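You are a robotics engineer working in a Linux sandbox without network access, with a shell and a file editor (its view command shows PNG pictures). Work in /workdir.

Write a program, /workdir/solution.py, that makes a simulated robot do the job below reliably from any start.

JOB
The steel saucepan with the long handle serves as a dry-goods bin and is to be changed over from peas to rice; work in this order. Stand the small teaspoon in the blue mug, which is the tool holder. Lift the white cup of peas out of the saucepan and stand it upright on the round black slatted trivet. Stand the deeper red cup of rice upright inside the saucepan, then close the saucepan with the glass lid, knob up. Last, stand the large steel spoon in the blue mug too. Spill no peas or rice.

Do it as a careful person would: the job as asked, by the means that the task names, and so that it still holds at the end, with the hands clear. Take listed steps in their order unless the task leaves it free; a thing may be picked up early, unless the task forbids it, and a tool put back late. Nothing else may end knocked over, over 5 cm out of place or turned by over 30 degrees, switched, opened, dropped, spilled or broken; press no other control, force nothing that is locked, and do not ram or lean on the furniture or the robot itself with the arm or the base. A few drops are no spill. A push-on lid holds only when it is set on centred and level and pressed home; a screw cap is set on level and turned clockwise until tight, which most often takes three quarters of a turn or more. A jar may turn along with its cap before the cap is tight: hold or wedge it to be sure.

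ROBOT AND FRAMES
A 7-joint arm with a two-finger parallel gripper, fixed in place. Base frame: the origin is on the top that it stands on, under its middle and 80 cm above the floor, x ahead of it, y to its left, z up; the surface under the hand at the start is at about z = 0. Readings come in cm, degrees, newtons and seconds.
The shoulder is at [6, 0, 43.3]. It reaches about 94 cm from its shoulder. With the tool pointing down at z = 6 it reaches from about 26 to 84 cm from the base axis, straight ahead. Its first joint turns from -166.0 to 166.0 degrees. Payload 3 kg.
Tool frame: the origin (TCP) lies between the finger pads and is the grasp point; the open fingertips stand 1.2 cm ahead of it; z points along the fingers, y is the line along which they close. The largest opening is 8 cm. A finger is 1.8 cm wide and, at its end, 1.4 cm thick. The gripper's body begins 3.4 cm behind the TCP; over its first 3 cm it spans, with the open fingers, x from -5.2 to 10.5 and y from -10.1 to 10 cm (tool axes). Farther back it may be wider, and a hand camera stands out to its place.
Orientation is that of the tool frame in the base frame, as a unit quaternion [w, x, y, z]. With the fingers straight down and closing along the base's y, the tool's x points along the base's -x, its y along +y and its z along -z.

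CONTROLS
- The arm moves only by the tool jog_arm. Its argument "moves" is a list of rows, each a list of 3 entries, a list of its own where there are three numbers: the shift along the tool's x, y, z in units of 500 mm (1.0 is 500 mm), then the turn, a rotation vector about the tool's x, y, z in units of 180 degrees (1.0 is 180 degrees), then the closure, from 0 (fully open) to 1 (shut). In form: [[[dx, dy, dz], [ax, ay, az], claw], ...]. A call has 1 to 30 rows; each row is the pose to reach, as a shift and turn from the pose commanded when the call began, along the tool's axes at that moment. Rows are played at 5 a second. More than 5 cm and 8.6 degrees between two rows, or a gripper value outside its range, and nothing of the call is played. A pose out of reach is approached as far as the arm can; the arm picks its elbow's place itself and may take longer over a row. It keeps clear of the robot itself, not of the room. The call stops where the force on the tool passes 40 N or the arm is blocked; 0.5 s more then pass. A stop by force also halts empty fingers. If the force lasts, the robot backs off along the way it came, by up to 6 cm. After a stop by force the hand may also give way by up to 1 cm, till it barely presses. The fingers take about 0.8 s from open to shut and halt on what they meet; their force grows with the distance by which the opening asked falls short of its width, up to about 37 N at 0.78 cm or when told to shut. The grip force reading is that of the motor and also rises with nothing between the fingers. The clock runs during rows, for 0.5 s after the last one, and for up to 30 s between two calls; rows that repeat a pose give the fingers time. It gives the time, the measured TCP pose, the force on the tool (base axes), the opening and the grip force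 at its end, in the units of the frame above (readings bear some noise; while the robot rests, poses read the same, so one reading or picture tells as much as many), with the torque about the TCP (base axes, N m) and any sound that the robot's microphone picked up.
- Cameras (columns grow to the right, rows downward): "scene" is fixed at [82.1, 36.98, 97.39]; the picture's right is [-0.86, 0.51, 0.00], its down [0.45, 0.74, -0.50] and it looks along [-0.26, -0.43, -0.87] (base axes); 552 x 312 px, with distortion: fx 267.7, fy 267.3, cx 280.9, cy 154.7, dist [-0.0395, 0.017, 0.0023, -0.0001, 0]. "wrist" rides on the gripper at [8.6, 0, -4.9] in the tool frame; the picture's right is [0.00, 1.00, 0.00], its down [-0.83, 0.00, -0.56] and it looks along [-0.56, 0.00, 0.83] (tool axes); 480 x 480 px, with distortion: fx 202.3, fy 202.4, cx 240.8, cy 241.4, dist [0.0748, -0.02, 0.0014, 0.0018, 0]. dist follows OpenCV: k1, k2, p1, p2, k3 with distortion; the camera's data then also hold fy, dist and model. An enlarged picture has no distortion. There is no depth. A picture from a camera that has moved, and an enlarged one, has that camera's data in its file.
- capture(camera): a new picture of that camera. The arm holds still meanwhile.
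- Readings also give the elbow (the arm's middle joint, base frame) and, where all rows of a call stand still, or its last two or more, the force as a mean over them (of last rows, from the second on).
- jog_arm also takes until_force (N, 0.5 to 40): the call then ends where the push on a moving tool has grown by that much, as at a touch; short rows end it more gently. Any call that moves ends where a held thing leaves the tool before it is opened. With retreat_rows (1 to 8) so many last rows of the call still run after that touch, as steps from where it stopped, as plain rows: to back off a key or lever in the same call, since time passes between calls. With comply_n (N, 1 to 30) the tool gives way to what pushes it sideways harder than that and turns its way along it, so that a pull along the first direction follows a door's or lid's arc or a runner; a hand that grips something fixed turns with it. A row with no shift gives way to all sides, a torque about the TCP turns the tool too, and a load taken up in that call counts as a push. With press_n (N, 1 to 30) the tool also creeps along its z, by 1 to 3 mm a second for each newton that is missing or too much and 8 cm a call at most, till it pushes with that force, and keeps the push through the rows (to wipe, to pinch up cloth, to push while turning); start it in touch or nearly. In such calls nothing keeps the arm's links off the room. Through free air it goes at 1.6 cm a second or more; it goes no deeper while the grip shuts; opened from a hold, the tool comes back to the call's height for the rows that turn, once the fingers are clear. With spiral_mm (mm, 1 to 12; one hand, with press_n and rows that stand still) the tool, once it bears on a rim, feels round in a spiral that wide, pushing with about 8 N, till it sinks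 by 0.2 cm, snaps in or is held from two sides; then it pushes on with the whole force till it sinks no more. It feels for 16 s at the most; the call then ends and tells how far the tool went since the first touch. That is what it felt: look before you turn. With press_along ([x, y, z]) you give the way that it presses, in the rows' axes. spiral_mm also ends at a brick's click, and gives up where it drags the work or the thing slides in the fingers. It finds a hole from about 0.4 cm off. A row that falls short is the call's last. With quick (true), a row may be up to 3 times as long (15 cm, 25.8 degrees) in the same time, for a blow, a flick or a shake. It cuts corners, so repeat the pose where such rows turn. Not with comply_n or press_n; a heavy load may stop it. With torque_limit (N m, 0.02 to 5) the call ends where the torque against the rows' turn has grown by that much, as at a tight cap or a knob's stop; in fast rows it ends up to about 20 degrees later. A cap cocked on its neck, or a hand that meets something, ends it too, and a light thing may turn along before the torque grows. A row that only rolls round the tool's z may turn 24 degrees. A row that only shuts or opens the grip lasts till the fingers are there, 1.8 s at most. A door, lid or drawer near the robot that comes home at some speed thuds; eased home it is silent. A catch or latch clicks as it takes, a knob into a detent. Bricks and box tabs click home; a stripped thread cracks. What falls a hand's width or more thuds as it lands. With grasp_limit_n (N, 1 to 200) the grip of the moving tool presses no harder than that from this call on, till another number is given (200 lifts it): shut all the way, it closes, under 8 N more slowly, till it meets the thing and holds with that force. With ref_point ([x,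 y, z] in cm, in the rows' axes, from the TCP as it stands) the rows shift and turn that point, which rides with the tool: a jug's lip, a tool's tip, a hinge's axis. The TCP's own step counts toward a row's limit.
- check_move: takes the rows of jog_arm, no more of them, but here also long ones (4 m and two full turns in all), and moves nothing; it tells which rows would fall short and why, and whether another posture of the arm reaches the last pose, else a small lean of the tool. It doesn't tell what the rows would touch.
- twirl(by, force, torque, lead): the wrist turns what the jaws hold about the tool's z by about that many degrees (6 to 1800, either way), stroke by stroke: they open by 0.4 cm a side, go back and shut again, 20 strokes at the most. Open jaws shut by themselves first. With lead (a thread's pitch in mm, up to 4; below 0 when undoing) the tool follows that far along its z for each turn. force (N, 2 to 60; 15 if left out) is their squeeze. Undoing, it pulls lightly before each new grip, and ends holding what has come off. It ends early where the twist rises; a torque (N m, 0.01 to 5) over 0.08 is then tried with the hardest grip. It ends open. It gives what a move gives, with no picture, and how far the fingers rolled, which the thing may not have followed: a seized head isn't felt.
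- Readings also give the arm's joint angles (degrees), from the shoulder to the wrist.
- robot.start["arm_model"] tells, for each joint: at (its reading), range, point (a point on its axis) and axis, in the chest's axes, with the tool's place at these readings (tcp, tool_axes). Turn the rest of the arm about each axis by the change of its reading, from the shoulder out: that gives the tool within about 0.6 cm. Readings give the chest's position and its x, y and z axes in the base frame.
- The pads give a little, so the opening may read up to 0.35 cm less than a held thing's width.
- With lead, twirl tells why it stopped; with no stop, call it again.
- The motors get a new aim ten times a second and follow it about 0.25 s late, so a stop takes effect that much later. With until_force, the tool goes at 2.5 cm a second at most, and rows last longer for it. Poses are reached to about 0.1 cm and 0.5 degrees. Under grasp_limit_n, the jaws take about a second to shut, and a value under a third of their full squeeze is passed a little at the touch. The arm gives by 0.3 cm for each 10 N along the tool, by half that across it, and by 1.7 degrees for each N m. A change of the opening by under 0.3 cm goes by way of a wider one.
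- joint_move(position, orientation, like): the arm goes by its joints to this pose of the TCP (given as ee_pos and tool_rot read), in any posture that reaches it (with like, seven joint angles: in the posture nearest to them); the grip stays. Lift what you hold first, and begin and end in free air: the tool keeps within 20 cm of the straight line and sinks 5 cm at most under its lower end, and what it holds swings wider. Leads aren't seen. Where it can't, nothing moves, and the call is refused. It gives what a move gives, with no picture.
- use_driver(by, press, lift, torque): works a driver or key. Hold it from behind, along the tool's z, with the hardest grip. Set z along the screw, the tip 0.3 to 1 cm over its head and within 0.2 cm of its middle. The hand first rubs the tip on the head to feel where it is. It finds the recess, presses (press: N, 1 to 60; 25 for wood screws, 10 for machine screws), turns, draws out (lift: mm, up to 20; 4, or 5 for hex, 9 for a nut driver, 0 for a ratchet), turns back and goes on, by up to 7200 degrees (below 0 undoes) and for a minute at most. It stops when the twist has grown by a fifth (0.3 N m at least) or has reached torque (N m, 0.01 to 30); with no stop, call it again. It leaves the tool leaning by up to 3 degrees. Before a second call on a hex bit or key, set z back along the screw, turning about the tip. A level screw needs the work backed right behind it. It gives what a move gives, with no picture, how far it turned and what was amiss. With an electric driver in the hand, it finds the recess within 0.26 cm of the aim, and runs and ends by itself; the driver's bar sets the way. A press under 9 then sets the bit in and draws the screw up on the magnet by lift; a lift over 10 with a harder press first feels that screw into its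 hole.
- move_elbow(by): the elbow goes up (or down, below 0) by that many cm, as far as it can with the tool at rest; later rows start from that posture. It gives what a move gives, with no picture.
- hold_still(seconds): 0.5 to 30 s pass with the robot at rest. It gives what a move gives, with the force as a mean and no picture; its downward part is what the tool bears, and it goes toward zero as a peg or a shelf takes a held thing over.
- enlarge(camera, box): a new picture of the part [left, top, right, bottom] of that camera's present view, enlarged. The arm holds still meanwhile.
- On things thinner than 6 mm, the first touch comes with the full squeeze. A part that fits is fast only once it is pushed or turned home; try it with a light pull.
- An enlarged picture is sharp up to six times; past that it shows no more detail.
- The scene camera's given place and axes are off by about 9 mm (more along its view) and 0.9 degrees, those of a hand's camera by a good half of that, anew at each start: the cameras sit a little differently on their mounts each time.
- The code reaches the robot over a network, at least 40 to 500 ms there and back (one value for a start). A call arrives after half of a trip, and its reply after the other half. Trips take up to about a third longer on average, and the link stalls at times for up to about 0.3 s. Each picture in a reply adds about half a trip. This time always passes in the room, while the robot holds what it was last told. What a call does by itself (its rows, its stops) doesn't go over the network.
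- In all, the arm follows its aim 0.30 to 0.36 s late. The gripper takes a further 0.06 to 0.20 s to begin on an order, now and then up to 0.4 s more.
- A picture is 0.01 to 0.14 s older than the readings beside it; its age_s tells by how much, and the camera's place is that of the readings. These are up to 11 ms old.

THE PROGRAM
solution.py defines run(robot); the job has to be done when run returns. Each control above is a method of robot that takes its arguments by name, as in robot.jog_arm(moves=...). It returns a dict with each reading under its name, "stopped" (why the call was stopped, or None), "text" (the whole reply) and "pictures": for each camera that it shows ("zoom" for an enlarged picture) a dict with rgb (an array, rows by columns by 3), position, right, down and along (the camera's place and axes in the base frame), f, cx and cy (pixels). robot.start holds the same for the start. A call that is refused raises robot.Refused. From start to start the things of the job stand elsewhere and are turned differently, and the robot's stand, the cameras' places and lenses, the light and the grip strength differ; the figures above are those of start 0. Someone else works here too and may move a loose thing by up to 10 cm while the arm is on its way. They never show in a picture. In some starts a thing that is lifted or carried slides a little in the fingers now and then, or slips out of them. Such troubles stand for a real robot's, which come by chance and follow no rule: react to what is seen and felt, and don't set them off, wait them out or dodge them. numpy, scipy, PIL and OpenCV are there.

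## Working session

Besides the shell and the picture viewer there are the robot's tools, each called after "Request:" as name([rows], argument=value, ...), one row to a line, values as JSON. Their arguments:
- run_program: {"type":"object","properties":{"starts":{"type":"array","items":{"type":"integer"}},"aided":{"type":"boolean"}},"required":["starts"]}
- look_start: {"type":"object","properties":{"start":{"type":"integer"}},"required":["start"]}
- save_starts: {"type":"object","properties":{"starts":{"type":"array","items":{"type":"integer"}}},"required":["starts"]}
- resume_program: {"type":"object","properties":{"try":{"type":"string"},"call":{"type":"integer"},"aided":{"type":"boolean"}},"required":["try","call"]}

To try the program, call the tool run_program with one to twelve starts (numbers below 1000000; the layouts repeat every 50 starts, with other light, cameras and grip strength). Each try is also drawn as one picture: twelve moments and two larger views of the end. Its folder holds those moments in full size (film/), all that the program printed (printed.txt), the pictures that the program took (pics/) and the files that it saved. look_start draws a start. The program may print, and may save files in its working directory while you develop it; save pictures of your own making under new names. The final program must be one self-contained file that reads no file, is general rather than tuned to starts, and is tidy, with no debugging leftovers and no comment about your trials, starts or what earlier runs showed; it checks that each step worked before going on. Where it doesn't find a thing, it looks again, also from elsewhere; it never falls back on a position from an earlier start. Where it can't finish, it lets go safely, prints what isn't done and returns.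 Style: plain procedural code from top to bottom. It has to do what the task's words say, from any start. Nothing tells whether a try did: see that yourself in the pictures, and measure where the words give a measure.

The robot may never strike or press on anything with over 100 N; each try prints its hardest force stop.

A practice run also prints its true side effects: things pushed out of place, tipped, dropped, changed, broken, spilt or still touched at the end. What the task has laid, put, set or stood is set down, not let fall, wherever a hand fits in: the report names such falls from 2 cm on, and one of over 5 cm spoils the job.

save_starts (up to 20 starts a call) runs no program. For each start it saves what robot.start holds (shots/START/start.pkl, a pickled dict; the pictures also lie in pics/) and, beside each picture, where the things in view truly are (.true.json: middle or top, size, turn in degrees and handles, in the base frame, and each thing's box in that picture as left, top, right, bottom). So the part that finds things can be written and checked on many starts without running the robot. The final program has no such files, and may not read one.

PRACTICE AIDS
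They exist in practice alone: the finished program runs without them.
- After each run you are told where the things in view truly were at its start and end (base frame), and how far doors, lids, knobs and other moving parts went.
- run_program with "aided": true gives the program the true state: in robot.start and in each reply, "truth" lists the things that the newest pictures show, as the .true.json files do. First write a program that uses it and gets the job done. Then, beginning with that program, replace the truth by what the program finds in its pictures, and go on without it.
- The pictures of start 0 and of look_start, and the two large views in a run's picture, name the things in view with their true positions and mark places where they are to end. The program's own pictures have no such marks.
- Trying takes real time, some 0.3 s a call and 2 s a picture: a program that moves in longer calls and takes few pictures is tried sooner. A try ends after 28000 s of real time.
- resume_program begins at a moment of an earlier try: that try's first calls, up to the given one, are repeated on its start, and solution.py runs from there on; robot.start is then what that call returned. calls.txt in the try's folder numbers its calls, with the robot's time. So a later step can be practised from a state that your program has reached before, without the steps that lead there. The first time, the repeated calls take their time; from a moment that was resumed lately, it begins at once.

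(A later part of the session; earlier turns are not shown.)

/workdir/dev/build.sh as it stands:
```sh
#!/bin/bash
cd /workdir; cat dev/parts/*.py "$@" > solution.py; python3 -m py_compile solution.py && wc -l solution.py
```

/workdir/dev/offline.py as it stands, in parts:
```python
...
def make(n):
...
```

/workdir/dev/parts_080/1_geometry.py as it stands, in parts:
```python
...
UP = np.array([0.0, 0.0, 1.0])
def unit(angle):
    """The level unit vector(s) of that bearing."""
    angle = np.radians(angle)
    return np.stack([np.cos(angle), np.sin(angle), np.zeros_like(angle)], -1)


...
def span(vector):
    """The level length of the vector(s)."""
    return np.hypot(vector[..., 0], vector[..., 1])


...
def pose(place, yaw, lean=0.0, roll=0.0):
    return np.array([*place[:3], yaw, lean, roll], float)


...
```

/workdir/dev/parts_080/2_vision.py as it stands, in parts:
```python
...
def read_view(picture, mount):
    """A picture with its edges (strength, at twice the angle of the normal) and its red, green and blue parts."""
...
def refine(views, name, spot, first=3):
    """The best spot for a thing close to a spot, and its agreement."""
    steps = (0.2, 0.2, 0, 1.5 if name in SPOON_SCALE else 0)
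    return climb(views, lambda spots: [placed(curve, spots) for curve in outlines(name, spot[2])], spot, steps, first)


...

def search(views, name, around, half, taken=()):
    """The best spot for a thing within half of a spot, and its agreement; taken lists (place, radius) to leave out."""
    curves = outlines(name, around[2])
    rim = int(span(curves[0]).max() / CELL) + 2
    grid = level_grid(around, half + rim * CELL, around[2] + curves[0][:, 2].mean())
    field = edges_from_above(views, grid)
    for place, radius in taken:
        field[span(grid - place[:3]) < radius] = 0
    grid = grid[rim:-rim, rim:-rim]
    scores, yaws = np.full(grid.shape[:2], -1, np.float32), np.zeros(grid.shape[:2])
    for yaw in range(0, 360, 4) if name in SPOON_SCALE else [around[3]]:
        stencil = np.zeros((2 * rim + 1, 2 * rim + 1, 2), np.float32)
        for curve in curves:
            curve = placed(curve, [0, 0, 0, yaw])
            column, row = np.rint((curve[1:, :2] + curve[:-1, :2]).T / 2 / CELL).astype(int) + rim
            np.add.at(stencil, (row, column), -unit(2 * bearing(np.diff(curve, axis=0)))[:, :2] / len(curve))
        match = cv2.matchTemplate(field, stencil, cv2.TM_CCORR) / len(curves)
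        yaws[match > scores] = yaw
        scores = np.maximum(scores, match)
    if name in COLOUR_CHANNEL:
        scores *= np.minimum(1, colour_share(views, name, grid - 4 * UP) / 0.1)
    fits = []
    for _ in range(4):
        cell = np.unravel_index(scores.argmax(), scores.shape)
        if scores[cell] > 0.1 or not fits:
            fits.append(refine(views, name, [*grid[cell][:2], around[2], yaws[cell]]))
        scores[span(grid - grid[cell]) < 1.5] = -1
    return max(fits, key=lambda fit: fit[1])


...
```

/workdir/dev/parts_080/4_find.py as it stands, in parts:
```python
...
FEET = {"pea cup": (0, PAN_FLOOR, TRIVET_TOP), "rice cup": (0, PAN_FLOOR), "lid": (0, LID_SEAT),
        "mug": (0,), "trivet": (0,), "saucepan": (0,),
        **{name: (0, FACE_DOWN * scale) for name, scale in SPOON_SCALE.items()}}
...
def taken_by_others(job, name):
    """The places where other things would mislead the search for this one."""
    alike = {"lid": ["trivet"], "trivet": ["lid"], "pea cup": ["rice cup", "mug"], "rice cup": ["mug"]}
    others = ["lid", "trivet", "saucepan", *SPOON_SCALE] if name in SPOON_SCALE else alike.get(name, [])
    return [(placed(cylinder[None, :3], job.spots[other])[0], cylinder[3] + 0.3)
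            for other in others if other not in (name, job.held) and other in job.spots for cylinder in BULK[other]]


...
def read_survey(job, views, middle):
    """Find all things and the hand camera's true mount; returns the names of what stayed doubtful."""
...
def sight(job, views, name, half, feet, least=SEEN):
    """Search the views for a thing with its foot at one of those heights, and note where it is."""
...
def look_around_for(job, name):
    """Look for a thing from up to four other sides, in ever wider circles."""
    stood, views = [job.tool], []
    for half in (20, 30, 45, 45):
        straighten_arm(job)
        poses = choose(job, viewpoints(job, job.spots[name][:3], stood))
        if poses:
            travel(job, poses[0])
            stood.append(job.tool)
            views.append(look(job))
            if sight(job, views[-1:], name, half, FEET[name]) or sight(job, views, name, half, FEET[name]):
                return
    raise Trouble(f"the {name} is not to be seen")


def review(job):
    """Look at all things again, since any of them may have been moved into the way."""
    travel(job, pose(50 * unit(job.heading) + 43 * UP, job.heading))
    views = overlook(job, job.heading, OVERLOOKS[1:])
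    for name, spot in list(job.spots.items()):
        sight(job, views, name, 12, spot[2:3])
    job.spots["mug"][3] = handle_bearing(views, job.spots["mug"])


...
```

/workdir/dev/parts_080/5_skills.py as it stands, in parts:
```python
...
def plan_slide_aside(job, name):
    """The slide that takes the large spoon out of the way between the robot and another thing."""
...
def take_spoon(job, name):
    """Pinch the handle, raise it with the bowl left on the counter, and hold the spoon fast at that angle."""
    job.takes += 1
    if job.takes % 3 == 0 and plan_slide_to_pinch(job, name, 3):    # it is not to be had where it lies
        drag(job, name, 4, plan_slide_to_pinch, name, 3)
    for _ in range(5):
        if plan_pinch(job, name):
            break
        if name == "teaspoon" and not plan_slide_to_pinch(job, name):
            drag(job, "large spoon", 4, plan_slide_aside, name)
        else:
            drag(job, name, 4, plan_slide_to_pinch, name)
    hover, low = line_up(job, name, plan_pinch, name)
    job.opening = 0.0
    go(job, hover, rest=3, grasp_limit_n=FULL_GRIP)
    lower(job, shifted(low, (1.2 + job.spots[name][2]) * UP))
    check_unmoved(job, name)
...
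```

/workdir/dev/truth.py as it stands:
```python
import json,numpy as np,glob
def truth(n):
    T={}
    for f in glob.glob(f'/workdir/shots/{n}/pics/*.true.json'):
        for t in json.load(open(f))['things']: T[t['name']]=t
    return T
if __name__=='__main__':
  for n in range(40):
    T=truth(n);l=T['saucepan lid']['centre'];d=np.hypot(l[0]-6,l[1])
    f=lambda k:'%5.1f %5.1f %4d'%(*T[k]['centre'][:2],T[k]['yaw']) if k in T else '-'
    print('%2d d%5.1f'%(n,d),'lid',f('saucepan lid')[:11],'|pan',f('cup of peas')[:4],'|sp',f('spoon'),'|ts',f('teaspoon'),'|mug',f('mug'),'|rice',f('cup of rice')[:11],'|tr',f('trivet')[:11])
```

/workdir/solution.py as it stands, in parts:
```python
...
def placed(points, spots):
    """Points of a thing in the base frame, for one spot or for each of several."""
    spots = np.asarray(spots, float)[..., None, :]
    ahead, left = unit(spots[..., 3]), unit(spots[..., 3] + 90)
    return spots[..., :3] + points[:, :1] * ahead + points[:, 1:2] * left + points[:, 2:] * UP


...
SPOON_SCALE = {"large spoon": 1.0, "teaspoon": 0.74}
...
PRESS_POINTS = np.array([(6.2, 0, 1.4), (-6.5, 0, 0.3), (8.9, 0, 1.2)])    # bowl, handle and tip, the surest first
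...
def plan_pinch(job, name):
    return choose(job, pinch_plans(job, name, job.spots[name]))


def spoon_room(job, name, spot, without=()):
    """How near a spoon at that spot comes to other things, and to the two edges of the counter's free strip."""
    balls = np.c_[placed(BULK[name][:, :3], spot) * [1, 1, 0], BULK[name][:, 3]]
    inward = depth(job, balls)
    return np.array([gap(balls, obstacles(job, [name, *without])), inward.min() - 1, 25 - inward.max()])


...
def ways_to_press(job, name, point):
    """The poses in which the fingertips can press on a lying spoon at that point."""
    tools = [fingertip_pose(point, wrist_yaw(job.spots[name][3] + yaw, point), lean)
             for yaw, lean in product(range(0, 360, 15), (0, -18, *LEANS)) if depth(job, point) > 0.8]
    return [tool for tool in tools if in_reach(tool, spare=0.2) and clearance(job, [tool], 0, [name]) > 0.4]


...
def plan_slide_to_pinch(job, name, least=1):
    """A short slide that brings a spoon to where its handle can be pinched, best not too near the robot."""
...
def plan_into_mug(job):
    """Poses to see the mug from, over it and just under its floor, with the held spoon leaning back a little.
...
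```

```bash
cd /workdir; cp dev/final_080.py solution.py; grep -n "plan_into_mug\|teaspoon(" runs/081_start49/log.txt | cut -c1-190 | sed 's/stopped in row.*tool got//' | grep -v "pinch_lightly\|has_swung\|take_spoon" | head -50; cat > /tmp/t.py <<'E'
import sys; sys.path.insert(0,'/workdir/dev')
from offline import *
import time
job=make(49)
for name in SPOON_SCALE:
  for side in (-1,1):
    job.held,job.side=name,side; job.in_mug=['teaspoon']*(name!='teaspoon')
    p=plan_into_mug(job); print(name,side,p and p[2].round(1))
job=make(49); job.spots['teaspoon']=np.array([47.2,4.1,0,-1.])
t=time.time(); print(plan_pinch(job,'teaspoon'), plan_slide_to_pinch(job,'teaspoon'),time.time()-t, spoon_room(job,'teaspoon',job.spots['teaspoon']))
for press in PRESS_POINTS*.74: print(len(ways_to_press(job,'teaspoon',placed(press[None],job.spots['teaspoon'])[0])))
E
python3 /tmp/t.py
```

```text
1:1 survey  [50.36, -6.15, 43.04] F [0.2, 0.0, 0.0] w 8.0      teaspoon([90.8,6.3,0.7],106.0,0) mug([92.9,-22.8,4.8],0.0,0) cupofpeas([77.0,-19.0,4.3],180.0,0) trivet([46.8,-5.5,0.9],96.0,0)
35:24 lower<drag {'until_force': 5} [89.44, 10.64, 4.12] F [0.3, -0.8, 0.4] w 0.01 f16.8     teaspoon([83.6,5.8,0.7],105.0,0)
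57:38 touch<drag {'until_force': 2} [82.52, 10.21, 2.31] F [0.7, 0.1, 0.1] w 0.0 f18.8  stopped in row 13: the force on the tool changed by as much as was asked; the commanded pose now lies 
60:41 withdraw<drag  [78.26, 10.07, 5.1] F [0.7, -0.5, 0.6] w 0.0 f18.6     teaspoon([79.4,5.6,0.7],106.0,0)
113:80 touch<drag {'until_force': 2} [78.96, 7.72, 2.31] F [1.4, 0.9, 0.9] w 0.01 f16.9  stopped in row 13: the force on the tool changed by as much as was asked; the commanded pose now lies
116:83 withdraw<drag  [74.8, 9.52, 5.05] F [0.0, 0.2, -0.4] w 0.01 f16.7     teaspoon([76.2,5.1,0.7],107.0,0)
185:132 touch<drag {'until_force': 2} [75.48, 5.91, 2.06] F [-0.7, -0.7, 0.5] w 0.0 f17.3  stopped in row 14: the force on the tool changed by as much as was asked; the commanded pose now li
188:135 withdraw<drag  [77.43, 7.88, 4.82] F [0.6, -0.3, -0.3] w 0.0 f17.5     teaspoon([79.1,3.0,0.7],103.0,13)
221:   * plan_into_mug None 0.0s
222:165 travel<look_around_for  [80.11, -9.44, 29.65] F [-0.3, 0.6, -1.8] w 0.77 f17.6     teaspoon([77.8,-9.8,25.1],-172.0,55)
223:166 travel<look_around_for  [79.17, -16.59, 29.45] F [-0.5, -0.3, -1.2] w 0.77 f16.5     teaspoon([81.4,-20.1,26.4],-57.0,28)
224:167 travel<look_around_for  [78.99, -19.52, 29.64] F [0.0, -0.1, -1.3] w 0.77 f15.7     teaspoon([83.5,-20.7,27.2],-15.0,19)
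228:170 back_off  [79.06, -19.43, 35.68] F [-0.1, -0.4, -0.5] w 0.77 f16.6     teaspoon([83.5,-20.6,33.3],-15.0,20)
229:   * plan_into_mug None 0.0s
231:172 travel<lay_down  [63.13, 7.1, 17.59] F [0.0, -0.9, 0.1] w 0.77 f16.5     teaspoon([65.2,7.1,12.6],1.0,61)
232:173 travel<lay_down  [63.22, 7.16, 12.67] F [-0.1, 0.9, 0.5] w 0.77 f16.5     teaspoon([65.2,7.2,7.7],0.0,61)
234:175 touch<lay_down {'until_force': 4} [63.21, 7.05, 9.68] F [-0.4, -0.9, -0.2] w 0.77 f16.2     teaspoon([65.9,7.1,5.3],1.0,50)
236:177 lay_flat<lay_down {'until_force': 10} [63.13, 6.99, 1.55] F [0.2, -0.1, 0.7] w 0.78 f15.4     teaspoon([66.9,7.0,0.8],0.0,3)
237:178 release<lay_flat {'grasp_limit_n': 200} [63.13, 6.98, 1.55] F [-0.5, 0.1, -0.5] w 1.94      teaspoon([66.9,6.9,0.7],0.0,5)
273:   * plan_into_mug [[87.9, -21.8, 23.7, 165.1, -41.0, 0.0], [87.9, -21.8, 11.5, 165.1, -41.0, 0.0], [87.9, -21.8, 10.0, 165.1, -41.0, 0.0]] 0.5s
274:211 travel<line_up  [68.36, -1.67, 23.72] F [-0.3, -0.4, -0.8] w 0.02 f18.4  stopped in row 15: the held thing left the tool; the commanded pose is now the measured one  ['heard: thud'] 
328:250 withdraw<drag  [62.87, 8.56, 5.06] F [0.2, 0.2, 0.3] w 0.0 f17.7     teaspoon([59.6,4.5,0.7],50.0,0)
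362:   * plan_into_mug [[87.9, -21.8, 23.7, 165.1, -41.0, 0.0], [87.9, -21.8, 11.5, 165.1, -41.0, 0.0], [87.9, -21.8, 10.0, 165.1, -41.0, 0.0]] 0.5s
363:281 travel<line_up  [81.27, -17.54, 23.74] F [-0.3, 0.2, -1.0] w 0.75 f16.5     teaspoon([82.3,-18.4,19.0],-40.0,97)
364:282 travel<line_up  [87.77, -21.97, 23.67] F [-0.5, -0.3, -0.2] w 0.75 f16.8     teaspoon([89.5,-22.4,19.1],-15.0,102)
368:   * plan_into_mug [[87.8, -21.9, 23.7, 165.0, -41.0, 0.0], [87.8, -21.9, 11.5, 165.0, -41.0, 0.0], [87.8, -21.9, 10.0, 165.0, -41.0, 0.0]] 0.6s
369:286 travel<line_up  [87.92, -21.83, 23.7] F [-0.5, 0.5, -0.6] w 0.75 f16.8     teaspoon([89.7,-22.4,19.1],-17.0,102)
371:288 touch<lower_into_mug {'until_force': 2} [87.89, -21.89, 15.85] F [-0.1, -0.5, -0.3] w 0.73 f16.6     teaspoon([89.5,-22.3,11.6],-14.0,101)
372:289 touch<lower_into_mug {'until_force': 2} [87.84, -21.83, 11.88] F [-0.7, 0.1, 1.3] w 0.73 f16.4  stopped in row 13: the force on the tool changed by as much as was asked; the commande
375:291 release<stand_spoon {'grasp_limit_n': 200} [87.83, -21.94, 11.86] F [-0.1, 0.2, -0.1] w 2.97      teaspoon([88.5,-22.2,7.4],-16.0,110)
large spoon -1 [ 89.2 -22.3  15.3 165.  -41.9   0. ]
large spoon 1 [ 89.2 -22.3  15.3 -15.   41.9   0. ]
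teaspoon -1 [ 87.9 -22.   11.5 165.  -41.    0. ]
teaspoon 1 None
None [array([51.78730123,  4.01992836, 12.236     , 29.        ,  0.        ,
        0.        ]), array([51.78730123,  4.01992836,  2.236     , 29.        ,  0.        ,
        0.        ]), array([57.36170888,  8.5944206 ,  2.236     , 29.        ,  0.        ,
        0.        ])] 0.30016136169433594 [ 0.04504647  8.63634993 15.15313914]
57
26
129
```

```bash
cd /workdir; cmp solution.py dev/final_080.py && echo same-as-final; diff -r dev/parts dev/parts_080 && echo parts-unchanged; ls runs/080_start49/pics/*.png | wc -l; grep -n capture runs/080_start49/calls.txt | cut -c1-60 | head -30; ls runs/080_start49/pics/*.png | head -30 | xargs -n1 basename | tr '\n' ' '
```

```text
same-as-final
parts-unchanged
62
3:3 2.7 s capture
5:5 5.8 s capture
7:7 9.3 s capture
9:9 11.6 s capture
11:11 15.2 s capture
13:13 19.4 s capture
15:15 21.8 s capture
20:20 32.3 s capture
25:25 40.1 s capture
32:32 55.5 s capture
39:39 69.0 s capture
44:44 76.8 s capture
65:65 116.8 s capture
76:76 137.4 s capture
80:80 142.7 s capture
84:84 149.3 s capture
89:89 158.0 s capture
91:91 160.3 s capture
93:93 164.0 s capture
95:95 168.1 s capture
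97:97 170.6 s capture
101:101 176.8 s capture
108:108 190.0 s capture
112:112 197.4 s capture
117:117 206.1 s capture
123:123 215.2 s capture
129:129 225.4 s capture
131:131 227.7 s capture
133:133 231.4 s capture
135:135 235.5 s capture
000_scene.png 000_wrist.png 003_wrist.png 006_wrist.png 008_wrist.png 011_wrist.png 013_wrist.png 016_wrist.png 018_wrist.png 025_wrist.png 031_wrist.png 040_wrist.png 049_wrist.png 055_wrist.png 083_wrist.png 097_wrist.png 101_wrist.png 106_wrist.png 112_wrist.png 114_wrist.png 116_wrist.png 119_wrist.png 121_wrist.png 125_wrist.png 134_wrist.png 138_wrist.png 144_wrist.png 151_wrist.png 158_wrist.png 160_wrist.png 
```

```bash
cd /workdir; cat > dev/t_49.py <<'E'
import sys,glob,json; sys.path.insert(0,'/workdir/dev')
from offline import *
def load(n):
    f='/workdir/runs/080_start49/pics/%03d_wrist.png'%n
    p=json.load(open(f[:-4]+'.json')); p={k:(np.array(v) if isinstance(v,list) and k!='dist' else v) for k,v in p.items()}
    p['rgb']=cv2.imread(f)[...,::-1].copy(); return p
job=SimpleNamespace(mount=np.zeros(6),held=None,in_mug=[],attempt=0,tool=pose([60,0,40],45),opening=8.,load=None)
print(read_survey(job,[read_view(load(n),job.mount) for n in (6,8,11,13,16,18)],np.r_[65*unit(np.float64(-4)),0]),job.mount.round(2),job.edge.round(1))
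print({k:v.round(1).tolist() for k,v in job.spots.items()})
for n in (83,97,101,106,112,114,116,119,121):
    v=read_view(load(n),job.mount)
    print(n,[(s.round(1).tolist(),round(float(c),2)) for s,c in (search([v],'teaspoon',np.r_[55,4,f,0],20,taken_by_others(job,'teaspoon')) for f in FEET['teaspoon'])])
for spot in ([47.2,4.1,0,-1],[47.2,4.1,FEET['teaspoon'][1],-1],[47.2,3.8,0,-1],[47.2,3.8,FEET['teaspoon'][1],-1]):
    job.spots['teaspoon']=np.array(spot,float)
    print(spot,bool(plan_pinch(job,'teaspoon')),bool(plan_slide_to_pinch(job,'teaspoon')),[len(ways_to_press(job,'teaspoon',placed(p[None],job.spots['teaspoon'])[0]-spot[2]*UP)) for p in PRESS_POINTS*.74])
E
timeout 400 python3 dev/t_49.py; python3 -c "
import cv2,numpy as np
d='runs/080_start49/pics/'
cv2.imwrite('/tmp/a.png',np.hstack([cv2.imread(d+'%03d_wrist.png'%n) for n in (101,106,112)]))"
```

```text
[] [-0.19  0.14 -0.42 -0.19 -0.15  0.43] [85.1 13.9  0.  89.5]
{'rice cup': [59.2, -27.4, 0.0, 0.0], 'pea cup': [76.9, -18.8, 0.5, 0.0], 'mug': [91.0, -22.7, 0.0, 0.0], 'saucepan': [77.0, -18.9, 0.0, 0.0], 'lid': [123.2, 5.2, 0.0, 0.0], 'trivet': [46.8, -5.3, 0.0, 0.0], 'large spoon': [83.0, -6.2, 0.0, 177.5], 'teaspoon': [90.9, 6.3, 0.0, 107.2]}
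83 [([62.7, -8.3, 0.0, 332.6], 0.33), ([65.4, -0.9, 1.4, 129.6], 0.3)]
97 [([67.2, -14.4, 0.0, 67.0], 0.23), ([66.0, -16.9, 1.4, 237.4], 0.23)]
101 [([47.6, 4.1, 0.0, 356.2], 0.52), ([47.0, 4.2, 1.4, 358.6], 0.56)]
106 [([47.1, 4.0, 0.0, 4.8], 0.52), ([47.2, 4.1, 1.4, -1.6], 0.65)]
112 [([47.2, 4.3, 0.0, -0.2], 0.61), ([47.3, 4.3, 1.4, -1.1], 0.64)]
114 [([47.6, 4.1, 0.0, 5.8], 0.38), ([47.0, 4.6, 1.4, -1.5], 0.37)]
116 [([47.7, 4.3, 0.0, 353.0], 0.53), ([47.4, 4.3, 1.4, 359.0], 0.61)]
119 [([46.9, 4.3, 0.0, -3.9], 0.53), ([47.1, 4.3, 1.4, -1.7], 0.55)]
121 [([47.6, 4.3, 0.0, -0.9], 0.54), ([47.1, 4.3, 1.4, -1.1], 0.57)]
[47.2, 4.1, 0, -1] False True [32, 15, 129]
[47.2, 4.1, 1.3764, -1] False True [32, 14, 126]
[47.2, 3.8, 0, -1] False True [11, 7, 129]
[47.2, 3.8, 1.3764, -1] False True [11, 7, 126]
```

View /tmp/a.png

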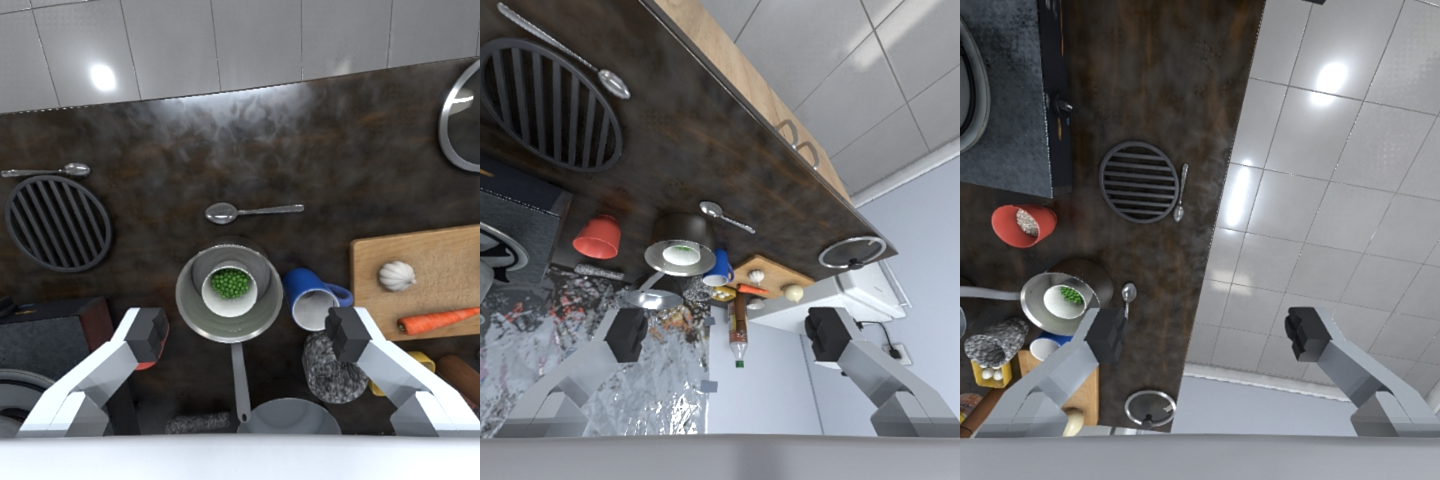

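```bash
cd /workdir; sed -n '58,150p' runs/080_start49/calls.txt | cut -c1-60 | awk '{printf "%s:%s:%s  ", $1,$2,$4}' | fold -w 220; echo; cat >> dev/t_49.py <<'E'
print('---')
job.spots['teaspoon']=np.array([80,5,0,100.])
for n,half in ((97,12),(101,20),(106,30),(112,12),(125,12)):
    v=read_view(load(n),job.mount)
    print(n,sight(job,[v],'teaspoon',half,FEET['teaspoon']),job.spots['teaspoon'].round(1),[(s.round(1).tolist(),round(float(c),2)) for s,c in (search([v],'teaspoon',np.r_[80,5,f,0],half,taken_by_others(job,'teaspoon')) for f in FEET['teaspoon'])])
E
sed -i 's/^for n in (83,97,101,106,112,114,116,119,121):/for n in ():/' dev/t_49.py; timeout 400 python3 dev/t_49.py | tail -6
```

```text
58:102.5:jog_arm  59:103.7:jog_arm  60:103.8:check_move  61:108.6:jog_arm  62:113.3:jog_arm  63:115.7:jog_arm  64:116.7:move_elbow  65:116.8:capture  66:118.6:jog_arm  67:119.2:check_move  68:123.1:jog_arm  69:125.0:jog_
arm  70:125.1:check_move  71:125.2:check_move  72:130.0:jog_arm  73:134.7:jog_arm  74:136.2:jog_arm  75:137.3:move_elbow  76:137.4:capture  77:138.0:check_move  78:141.6:jog_arm  79:142.6:move_elbow  80:142.7:capture  81
:144.4:check_move  82:148.2:jog_arm  83:149.2:move_elbow  84:149.3:capture  85:151.7:jog_arm  86:155.2:jog_arm  87:156.2:move_elbow  88:158.0:jog_arm  89:158.0:capture  90:160.2:jog_arm  91:160.3:capture  92:163.9:jog_ar
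m  93:164.0:capture  94:168.0:jog_arm  95:168.1:capture  96:170.5:jog_arm  97:170.6:capture  98:172.2:check_move  99:175.7:jog_arm  100:176.8:move_elbow  101:176.8:capture  102:179.5:jog_arm  103:180.6:jog_arm  104:181.3
:check_move  105:186.1:jog_arm  106:188.6:jog_arm  107:190.0:move_elbow  108:190.0:capture  109:191.8:check_move  110:196.3:jog_arm  111:197.3:move_elbow  112:197.4:capture  113:199.7:jog_arm  114:200.4:check_move  115:2
04.7:jog_arm  116:206.0:move_elbow  117:206.1:capture  118:208.7:jog_arm  119:209.9:jog_arm  120:210.3:check_move  121:214.1:jog_arm  122:215.1:move_elbow  123:215.2:capture  124:217.7:jog_arm  125:218.8:jog_arm  126:222
.6:jog_arm  127:223.6:move_elbow  128:225.4:jog_arm  129:225.4:capture  130:227.6:jog_arm  131:227.7:capture  132:231.3:jog_arm  133:231.4:capture  134:235.4:jog_arm  135:235.5:capture  136:238.0:jog_arm  137:238.1:captu
re  138:239.5:check_move  139:244.3:jog_arm  140:246.8:jog_arm  141:248.5:move_elbow  142:248.6:capture  143:251.1:jog_arm  144:252.3:jog_arm  145:252.7:check_move  146:257.1:jog_arm  147:258.1:move_elbow  148:258.2:capt
ure  149:260.3:jog_arm  150:260.8:check_move  
---
97 True [ 80.5  -7.    0.  178.3] [([80.5, -7.0, 0.0, 178.3], 0.48), ([85.6, -6.8, 1.4, -3.1], 0.41)]
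101 False [ 80.5  -7.    0.  178.3] [([75.9, 12.9, 0.0, 182.1], 0.3), ([84.5, 12.6, 1.4, 359.9], 0.29)]
106 True [108.5 -13.2   0.   11.2] [([108.5, -13.2, 0.0, 11.2], 0.45), ([109.0, -13.6, 1.4, 194.2], 0.44)]
112 False [108.5 -13.2   0.   11.2] [([78.6, 13.3, 0.0, 186.7], 0.32), ([79.4, 13.2, 1.4, 185.2], 0.31)]
125 False [108.5 -13.2   0.   11.2] [([79.9, 12.4, 0.0, 188.1], 0.26), ([88.6, 4.4, 1.4, 192.2], 0.25)]
```

```bash
cd /workdir; python3 - <<'E'
s=open('dev/t_49.py').read()
s=s[:s.index("for n in ():")]+'''
for n in (97,101,106,125,134):
    p=load(n); A=np.stack([p['right'],p['down'],p['along']],1)
    # tool axes from the camera's
    C=np.array([[0,1,0],[-.83,0,-.56],[-.56,0,.83]]).T; T=A@np.linalg.inv(C); d=T@np.array([-.45,0,.89])
    print(n,(p['position']-d*p['position'][2]/d[2]).round(1))
    if n==97: aim=p['position']-d*p['position'][2]/d[2]
job.spots['teaspoon']=np.r_[aim[:2],0,100.]
views=[]
for n,half in ((97,20),(101,30),(106,45)):
    views.append(read_view(load(n),job.mount))
    for vs in (views[-1:],views):
        print(n,len(vs),[(s.round(1).tolist(),round(float(c),2)) for s,c in (search(vs,'teaspoon',np.r_[aim[:2],f,0],half,taken_by_others(job,'teaspoon')) for f in FEET['teaspoon'])])
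'''
open('dev/t_49.py','w').write(s)
E
timeout 400 python3 dev/t_49.py | tail -11
```

```text
97 [78.9  1.8  0. ]
101 [80.5 -6.9  0. ]
106 [80.8 -6.9  0. ]
125 [83.  -6.1  0. ]
134 [82.9 -5.8  0. ]
97 1 [([80.5, -7.0, 0.0, 178.1], 0.48), ([98.7, -10.3, 1.4, 319.8], 0.36)]
97 1 [([80.5, -7.0, 0.0, 178.1], 0.48), ([98.7, -10.3, 1.4, 319.8], 0.36)]
101 1 [([51.2, -28.7, 0.0, 43.1], 0.4), ([50.6, -28.5, 1.4, 35.4], 0.42)]
101 2 [([108.3, -14.2, 0.0, 189.6], 0.33), ([108.9, -14.2, 1.4, 193.9], 0.33)]
106 1 [([122.5, -37.2, 0.0, 172.9], 0.53), ([124.1, -38.0, 1.4, 181.1], 0.44)]
106 3 [([47.0, 3.9, 0.0, 4.1], 0.42), ([47.1, 4.1, 1.4, -1.3], 0.59)]
```

```bash
cd /workdir; python3 - <<'E'
import sys; sys.path.insert(0,'dev'); from ed import *
sub(V,'''        if scores[cell] > 0.1 or not fits:
            fits.append(refine(views, name, [*grid[cell][:2], around[2], yaws[cell]]))
''','''        if scores[cell] > 0.1 or not fits:
            spot, score = refine(views, name, [*grid[cell][:2], around[2], yaws[cell]])
            fits.append((spot, score if inside(placed(curves[0], spot), taken).mean() < 0.5 else 0))
''')
sub(V,'''    for place, radius in taken:
        field[span(grid - place[:3]) < radius] = 0
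''','''    field[inside(grid, taken)] = 0
''')
sub(V,'''def search(views, name, around, half, taken=()):
''','''def inside(points, circles):
    """Which of the points lie in any of the circles, each given as (place, radius)."""
    found = np.zeros(points.shape[:-1], bool)
    for place, radius in circles:
        found |= span(points - place[:3]) < radius
    return found


def search(views, name, around, half, taken=()):
''')
sub(V,'''and its agreement; taken lists (place, radius) to leave out."""''','''and its agreement; taken lists circles to leave out."""''')
sub(F,'''if sight(job, views[-1:], name, half, FEET[name]) or sight(job, views, name, half, FEET[name]):''',
      '''if sight(job, views, name, half, FEET[name]) or sight(job, views[-1:], name, half, FEET[name]):''')
sub(F,'''        sight(job, views, name, 12, spot[2:3])
    job.spots["mug"][3]''','''        if not sight(job, views, name, 12, spot[2:3]) and name in SPOON_SCALE:    # it may have fallen anywhere
            sight(job, views, name, 75, FEET[name])
    job.spots["mug"][3]''')
sub(S,'''        if name == "teaspoon" and not plan_slide_to_pinch(job, name):''',
      '''        if name == "teaspoon" and not plan_slide_to_pinch(job, name) and plan_slide_aside(job, name):''')
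E
diff -r dev/parts_080 dev/parts; cat >> dev/t_49.py <<'E'
import time
views=[read_view(load(n),job.mount) for n in (112,114,116,119,121)]
for false in ([80.5,-7,0,178.],[122.5,-37.2,0,173.]):
    job.spots['teaspoon']=np.array(false); t=time.time()
    print('review',false,sight(job,views,'teaspoon',12,(0,)),sight(job,views,'teaspoon',75,FEET['teaspoon']),job.spots['teaspoon'].round(1),'%.0fs'%(time.time()-t))
E
timeout 400 python3 dev/t_49.py | tail -8
```

```text
diff -r dev/parts_080/2_vision.py dev/parts/2_vision.py
113a114,121
> def inside(points, circles):
>     """Which of the points lie in any of the circles, each given as (place, radius)."""
>     found = np.zeros(points.shape[:-1], bool)
>     for place, radius in circles:
>         found |= span(points - place[:3]) < radius
>     return found
> 
> 
115c123
<     """The best spot for a thing within half of a spot, and its agreement; taken lists (place, radius) to leave out."""
---
>     """The best spot for a thing within half of a spot, and its agreement; taken lists circles to leave out."""
120,121c128
<     for place, radius in taken:
<         field[span(grid - place[:3]) < radius] = 0
---
>     field[inside(grid, taken)] = 0
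139c146,147
<             fits.append(refine(views, name, [*grid[cell][:2], around[2], yaws[cell]]))
---
>             spot, score = refine(views, name, [*grid[cell][:2], around[2], yaws[cell]])
>             fits.append((spot, score if inside(placed(curves[0], spot), taken).mean() < 0.5 else 0))
diff -r dev/parts_080/4_find.py dev/parts/4_find.py
157c157
<             if sight(job, views[-1:], name, half, FEET[name]) or sight(job, views, name, half, FEET[name]):
---
>             if sight(job, views, name, half, FEET[name]) or sight(job, views[-1:], name, half, FEET[name]):
167c167,168
<         sight(job, views, name, 12, spot[2:3])
---
>         if not sight(job, views, name, 12, spot[2:3]) and name in SPOON_SCALE:    # it may have fallen anywhere
>             sight(job, views, name, 75, FEET[name])
diff -r dev/parts_080/5_skills.py dev/parts/5_skills.py
363c363
<         if name == "teaspoon" and not plan_slide_to_pinch(job, name):
---
>         if name == "teaspoon" and not plan_slide_to_pinch(job, name) and plan_slide_aside(job, name):
97 1 [([99.9, -12.3, 0.0, 314.4], 0.24), ([98.7, -10.3, 1.4, 319.8], 0.36)]
97 1 [([99.9, -12.3, 0.0, 314.4], 0.24), ([98.7, -10.3, 1.4, 319.8], 0.36)]
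101 1 [([51.2, -28.7, 0.0, 43.1], 0.4), ([50.6, -28.5, 1.4, 35.4], 0.42)]
101 2 [([108.3, -14.2, 0.0, 189.6], 0.33), ([108.9, -14.2, 1.4, 193.9], 0.33)]
106 1 [([122.5, -37.2, 0.0, 172.9], 0.53), ([124.1, -38.0, 1.4, 181.1], 0.44)]
106 3 [([47.0, 3.9, 0.0, 4.1], 0.42), ([47.1, 4.1, 1.4, -1.3], 0.59)]
review [80.5, -7, 0, 178.0] False True [ 47.2   4.3   1.4 358.8] 10s
review [122.5, -37.2, 0, 173.0] False True [ 47.2   4.3   1.4 358.8] 10s
```

```bash
cd /workdir; cat > dev/t_survey80.py <<'E'
import sys,glob,json; sys.path.insert(0,'/workdir/dev')
from offline import *
def load(f):
    p=json.load(open(f[:-4]+'.json')); p={k:(np.array(v) if isinstance(v,list) and k!='dist' else v) for k,v in p.items()}
    p['rgb']=cv2.imread(f)[...,::-1].copy(); return p
for s in range(40,50):
    fs=sorted(glob.glob('/workdir/runs/080_start%d/pics/*_wrist.png'%s))[2:8]
    if len(fs)<6: print(s,'no pics'); continue
    job=SimpleNamespace(mount=np.zeros(6),held=None)
    bad=read_survey(job,[read_view(load(f),job.mount) for f in fs],np.r_[65*unit(np.float64(-6)),0]); T=make(s).spots
    print(s,bad,'worst error %.2f'%max(span(job.spots[k]-T[k]) for k in T))
E
timeout 500 python3 dev/t_survey80.py; dev/build.sh; awk 'length>120{print FILENAME": "FNR}' solution.py; cp solution.py dev/final_082.py; ls runs | grep -E "start(12[6-9]|13[0-9])$"
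```

```text
40 [] worst error 0.17
41 [] worst error 0.18
42 [] worst error 0.19
43 [] worst error 0.11
44 [] worst error 0.17
45 [] worst error 0.08
46 [] worst error 0.17
47 [] worst error 0.15
48 [] worst error 0.10
49 [] worst error 0.22
1457 solution.py
```

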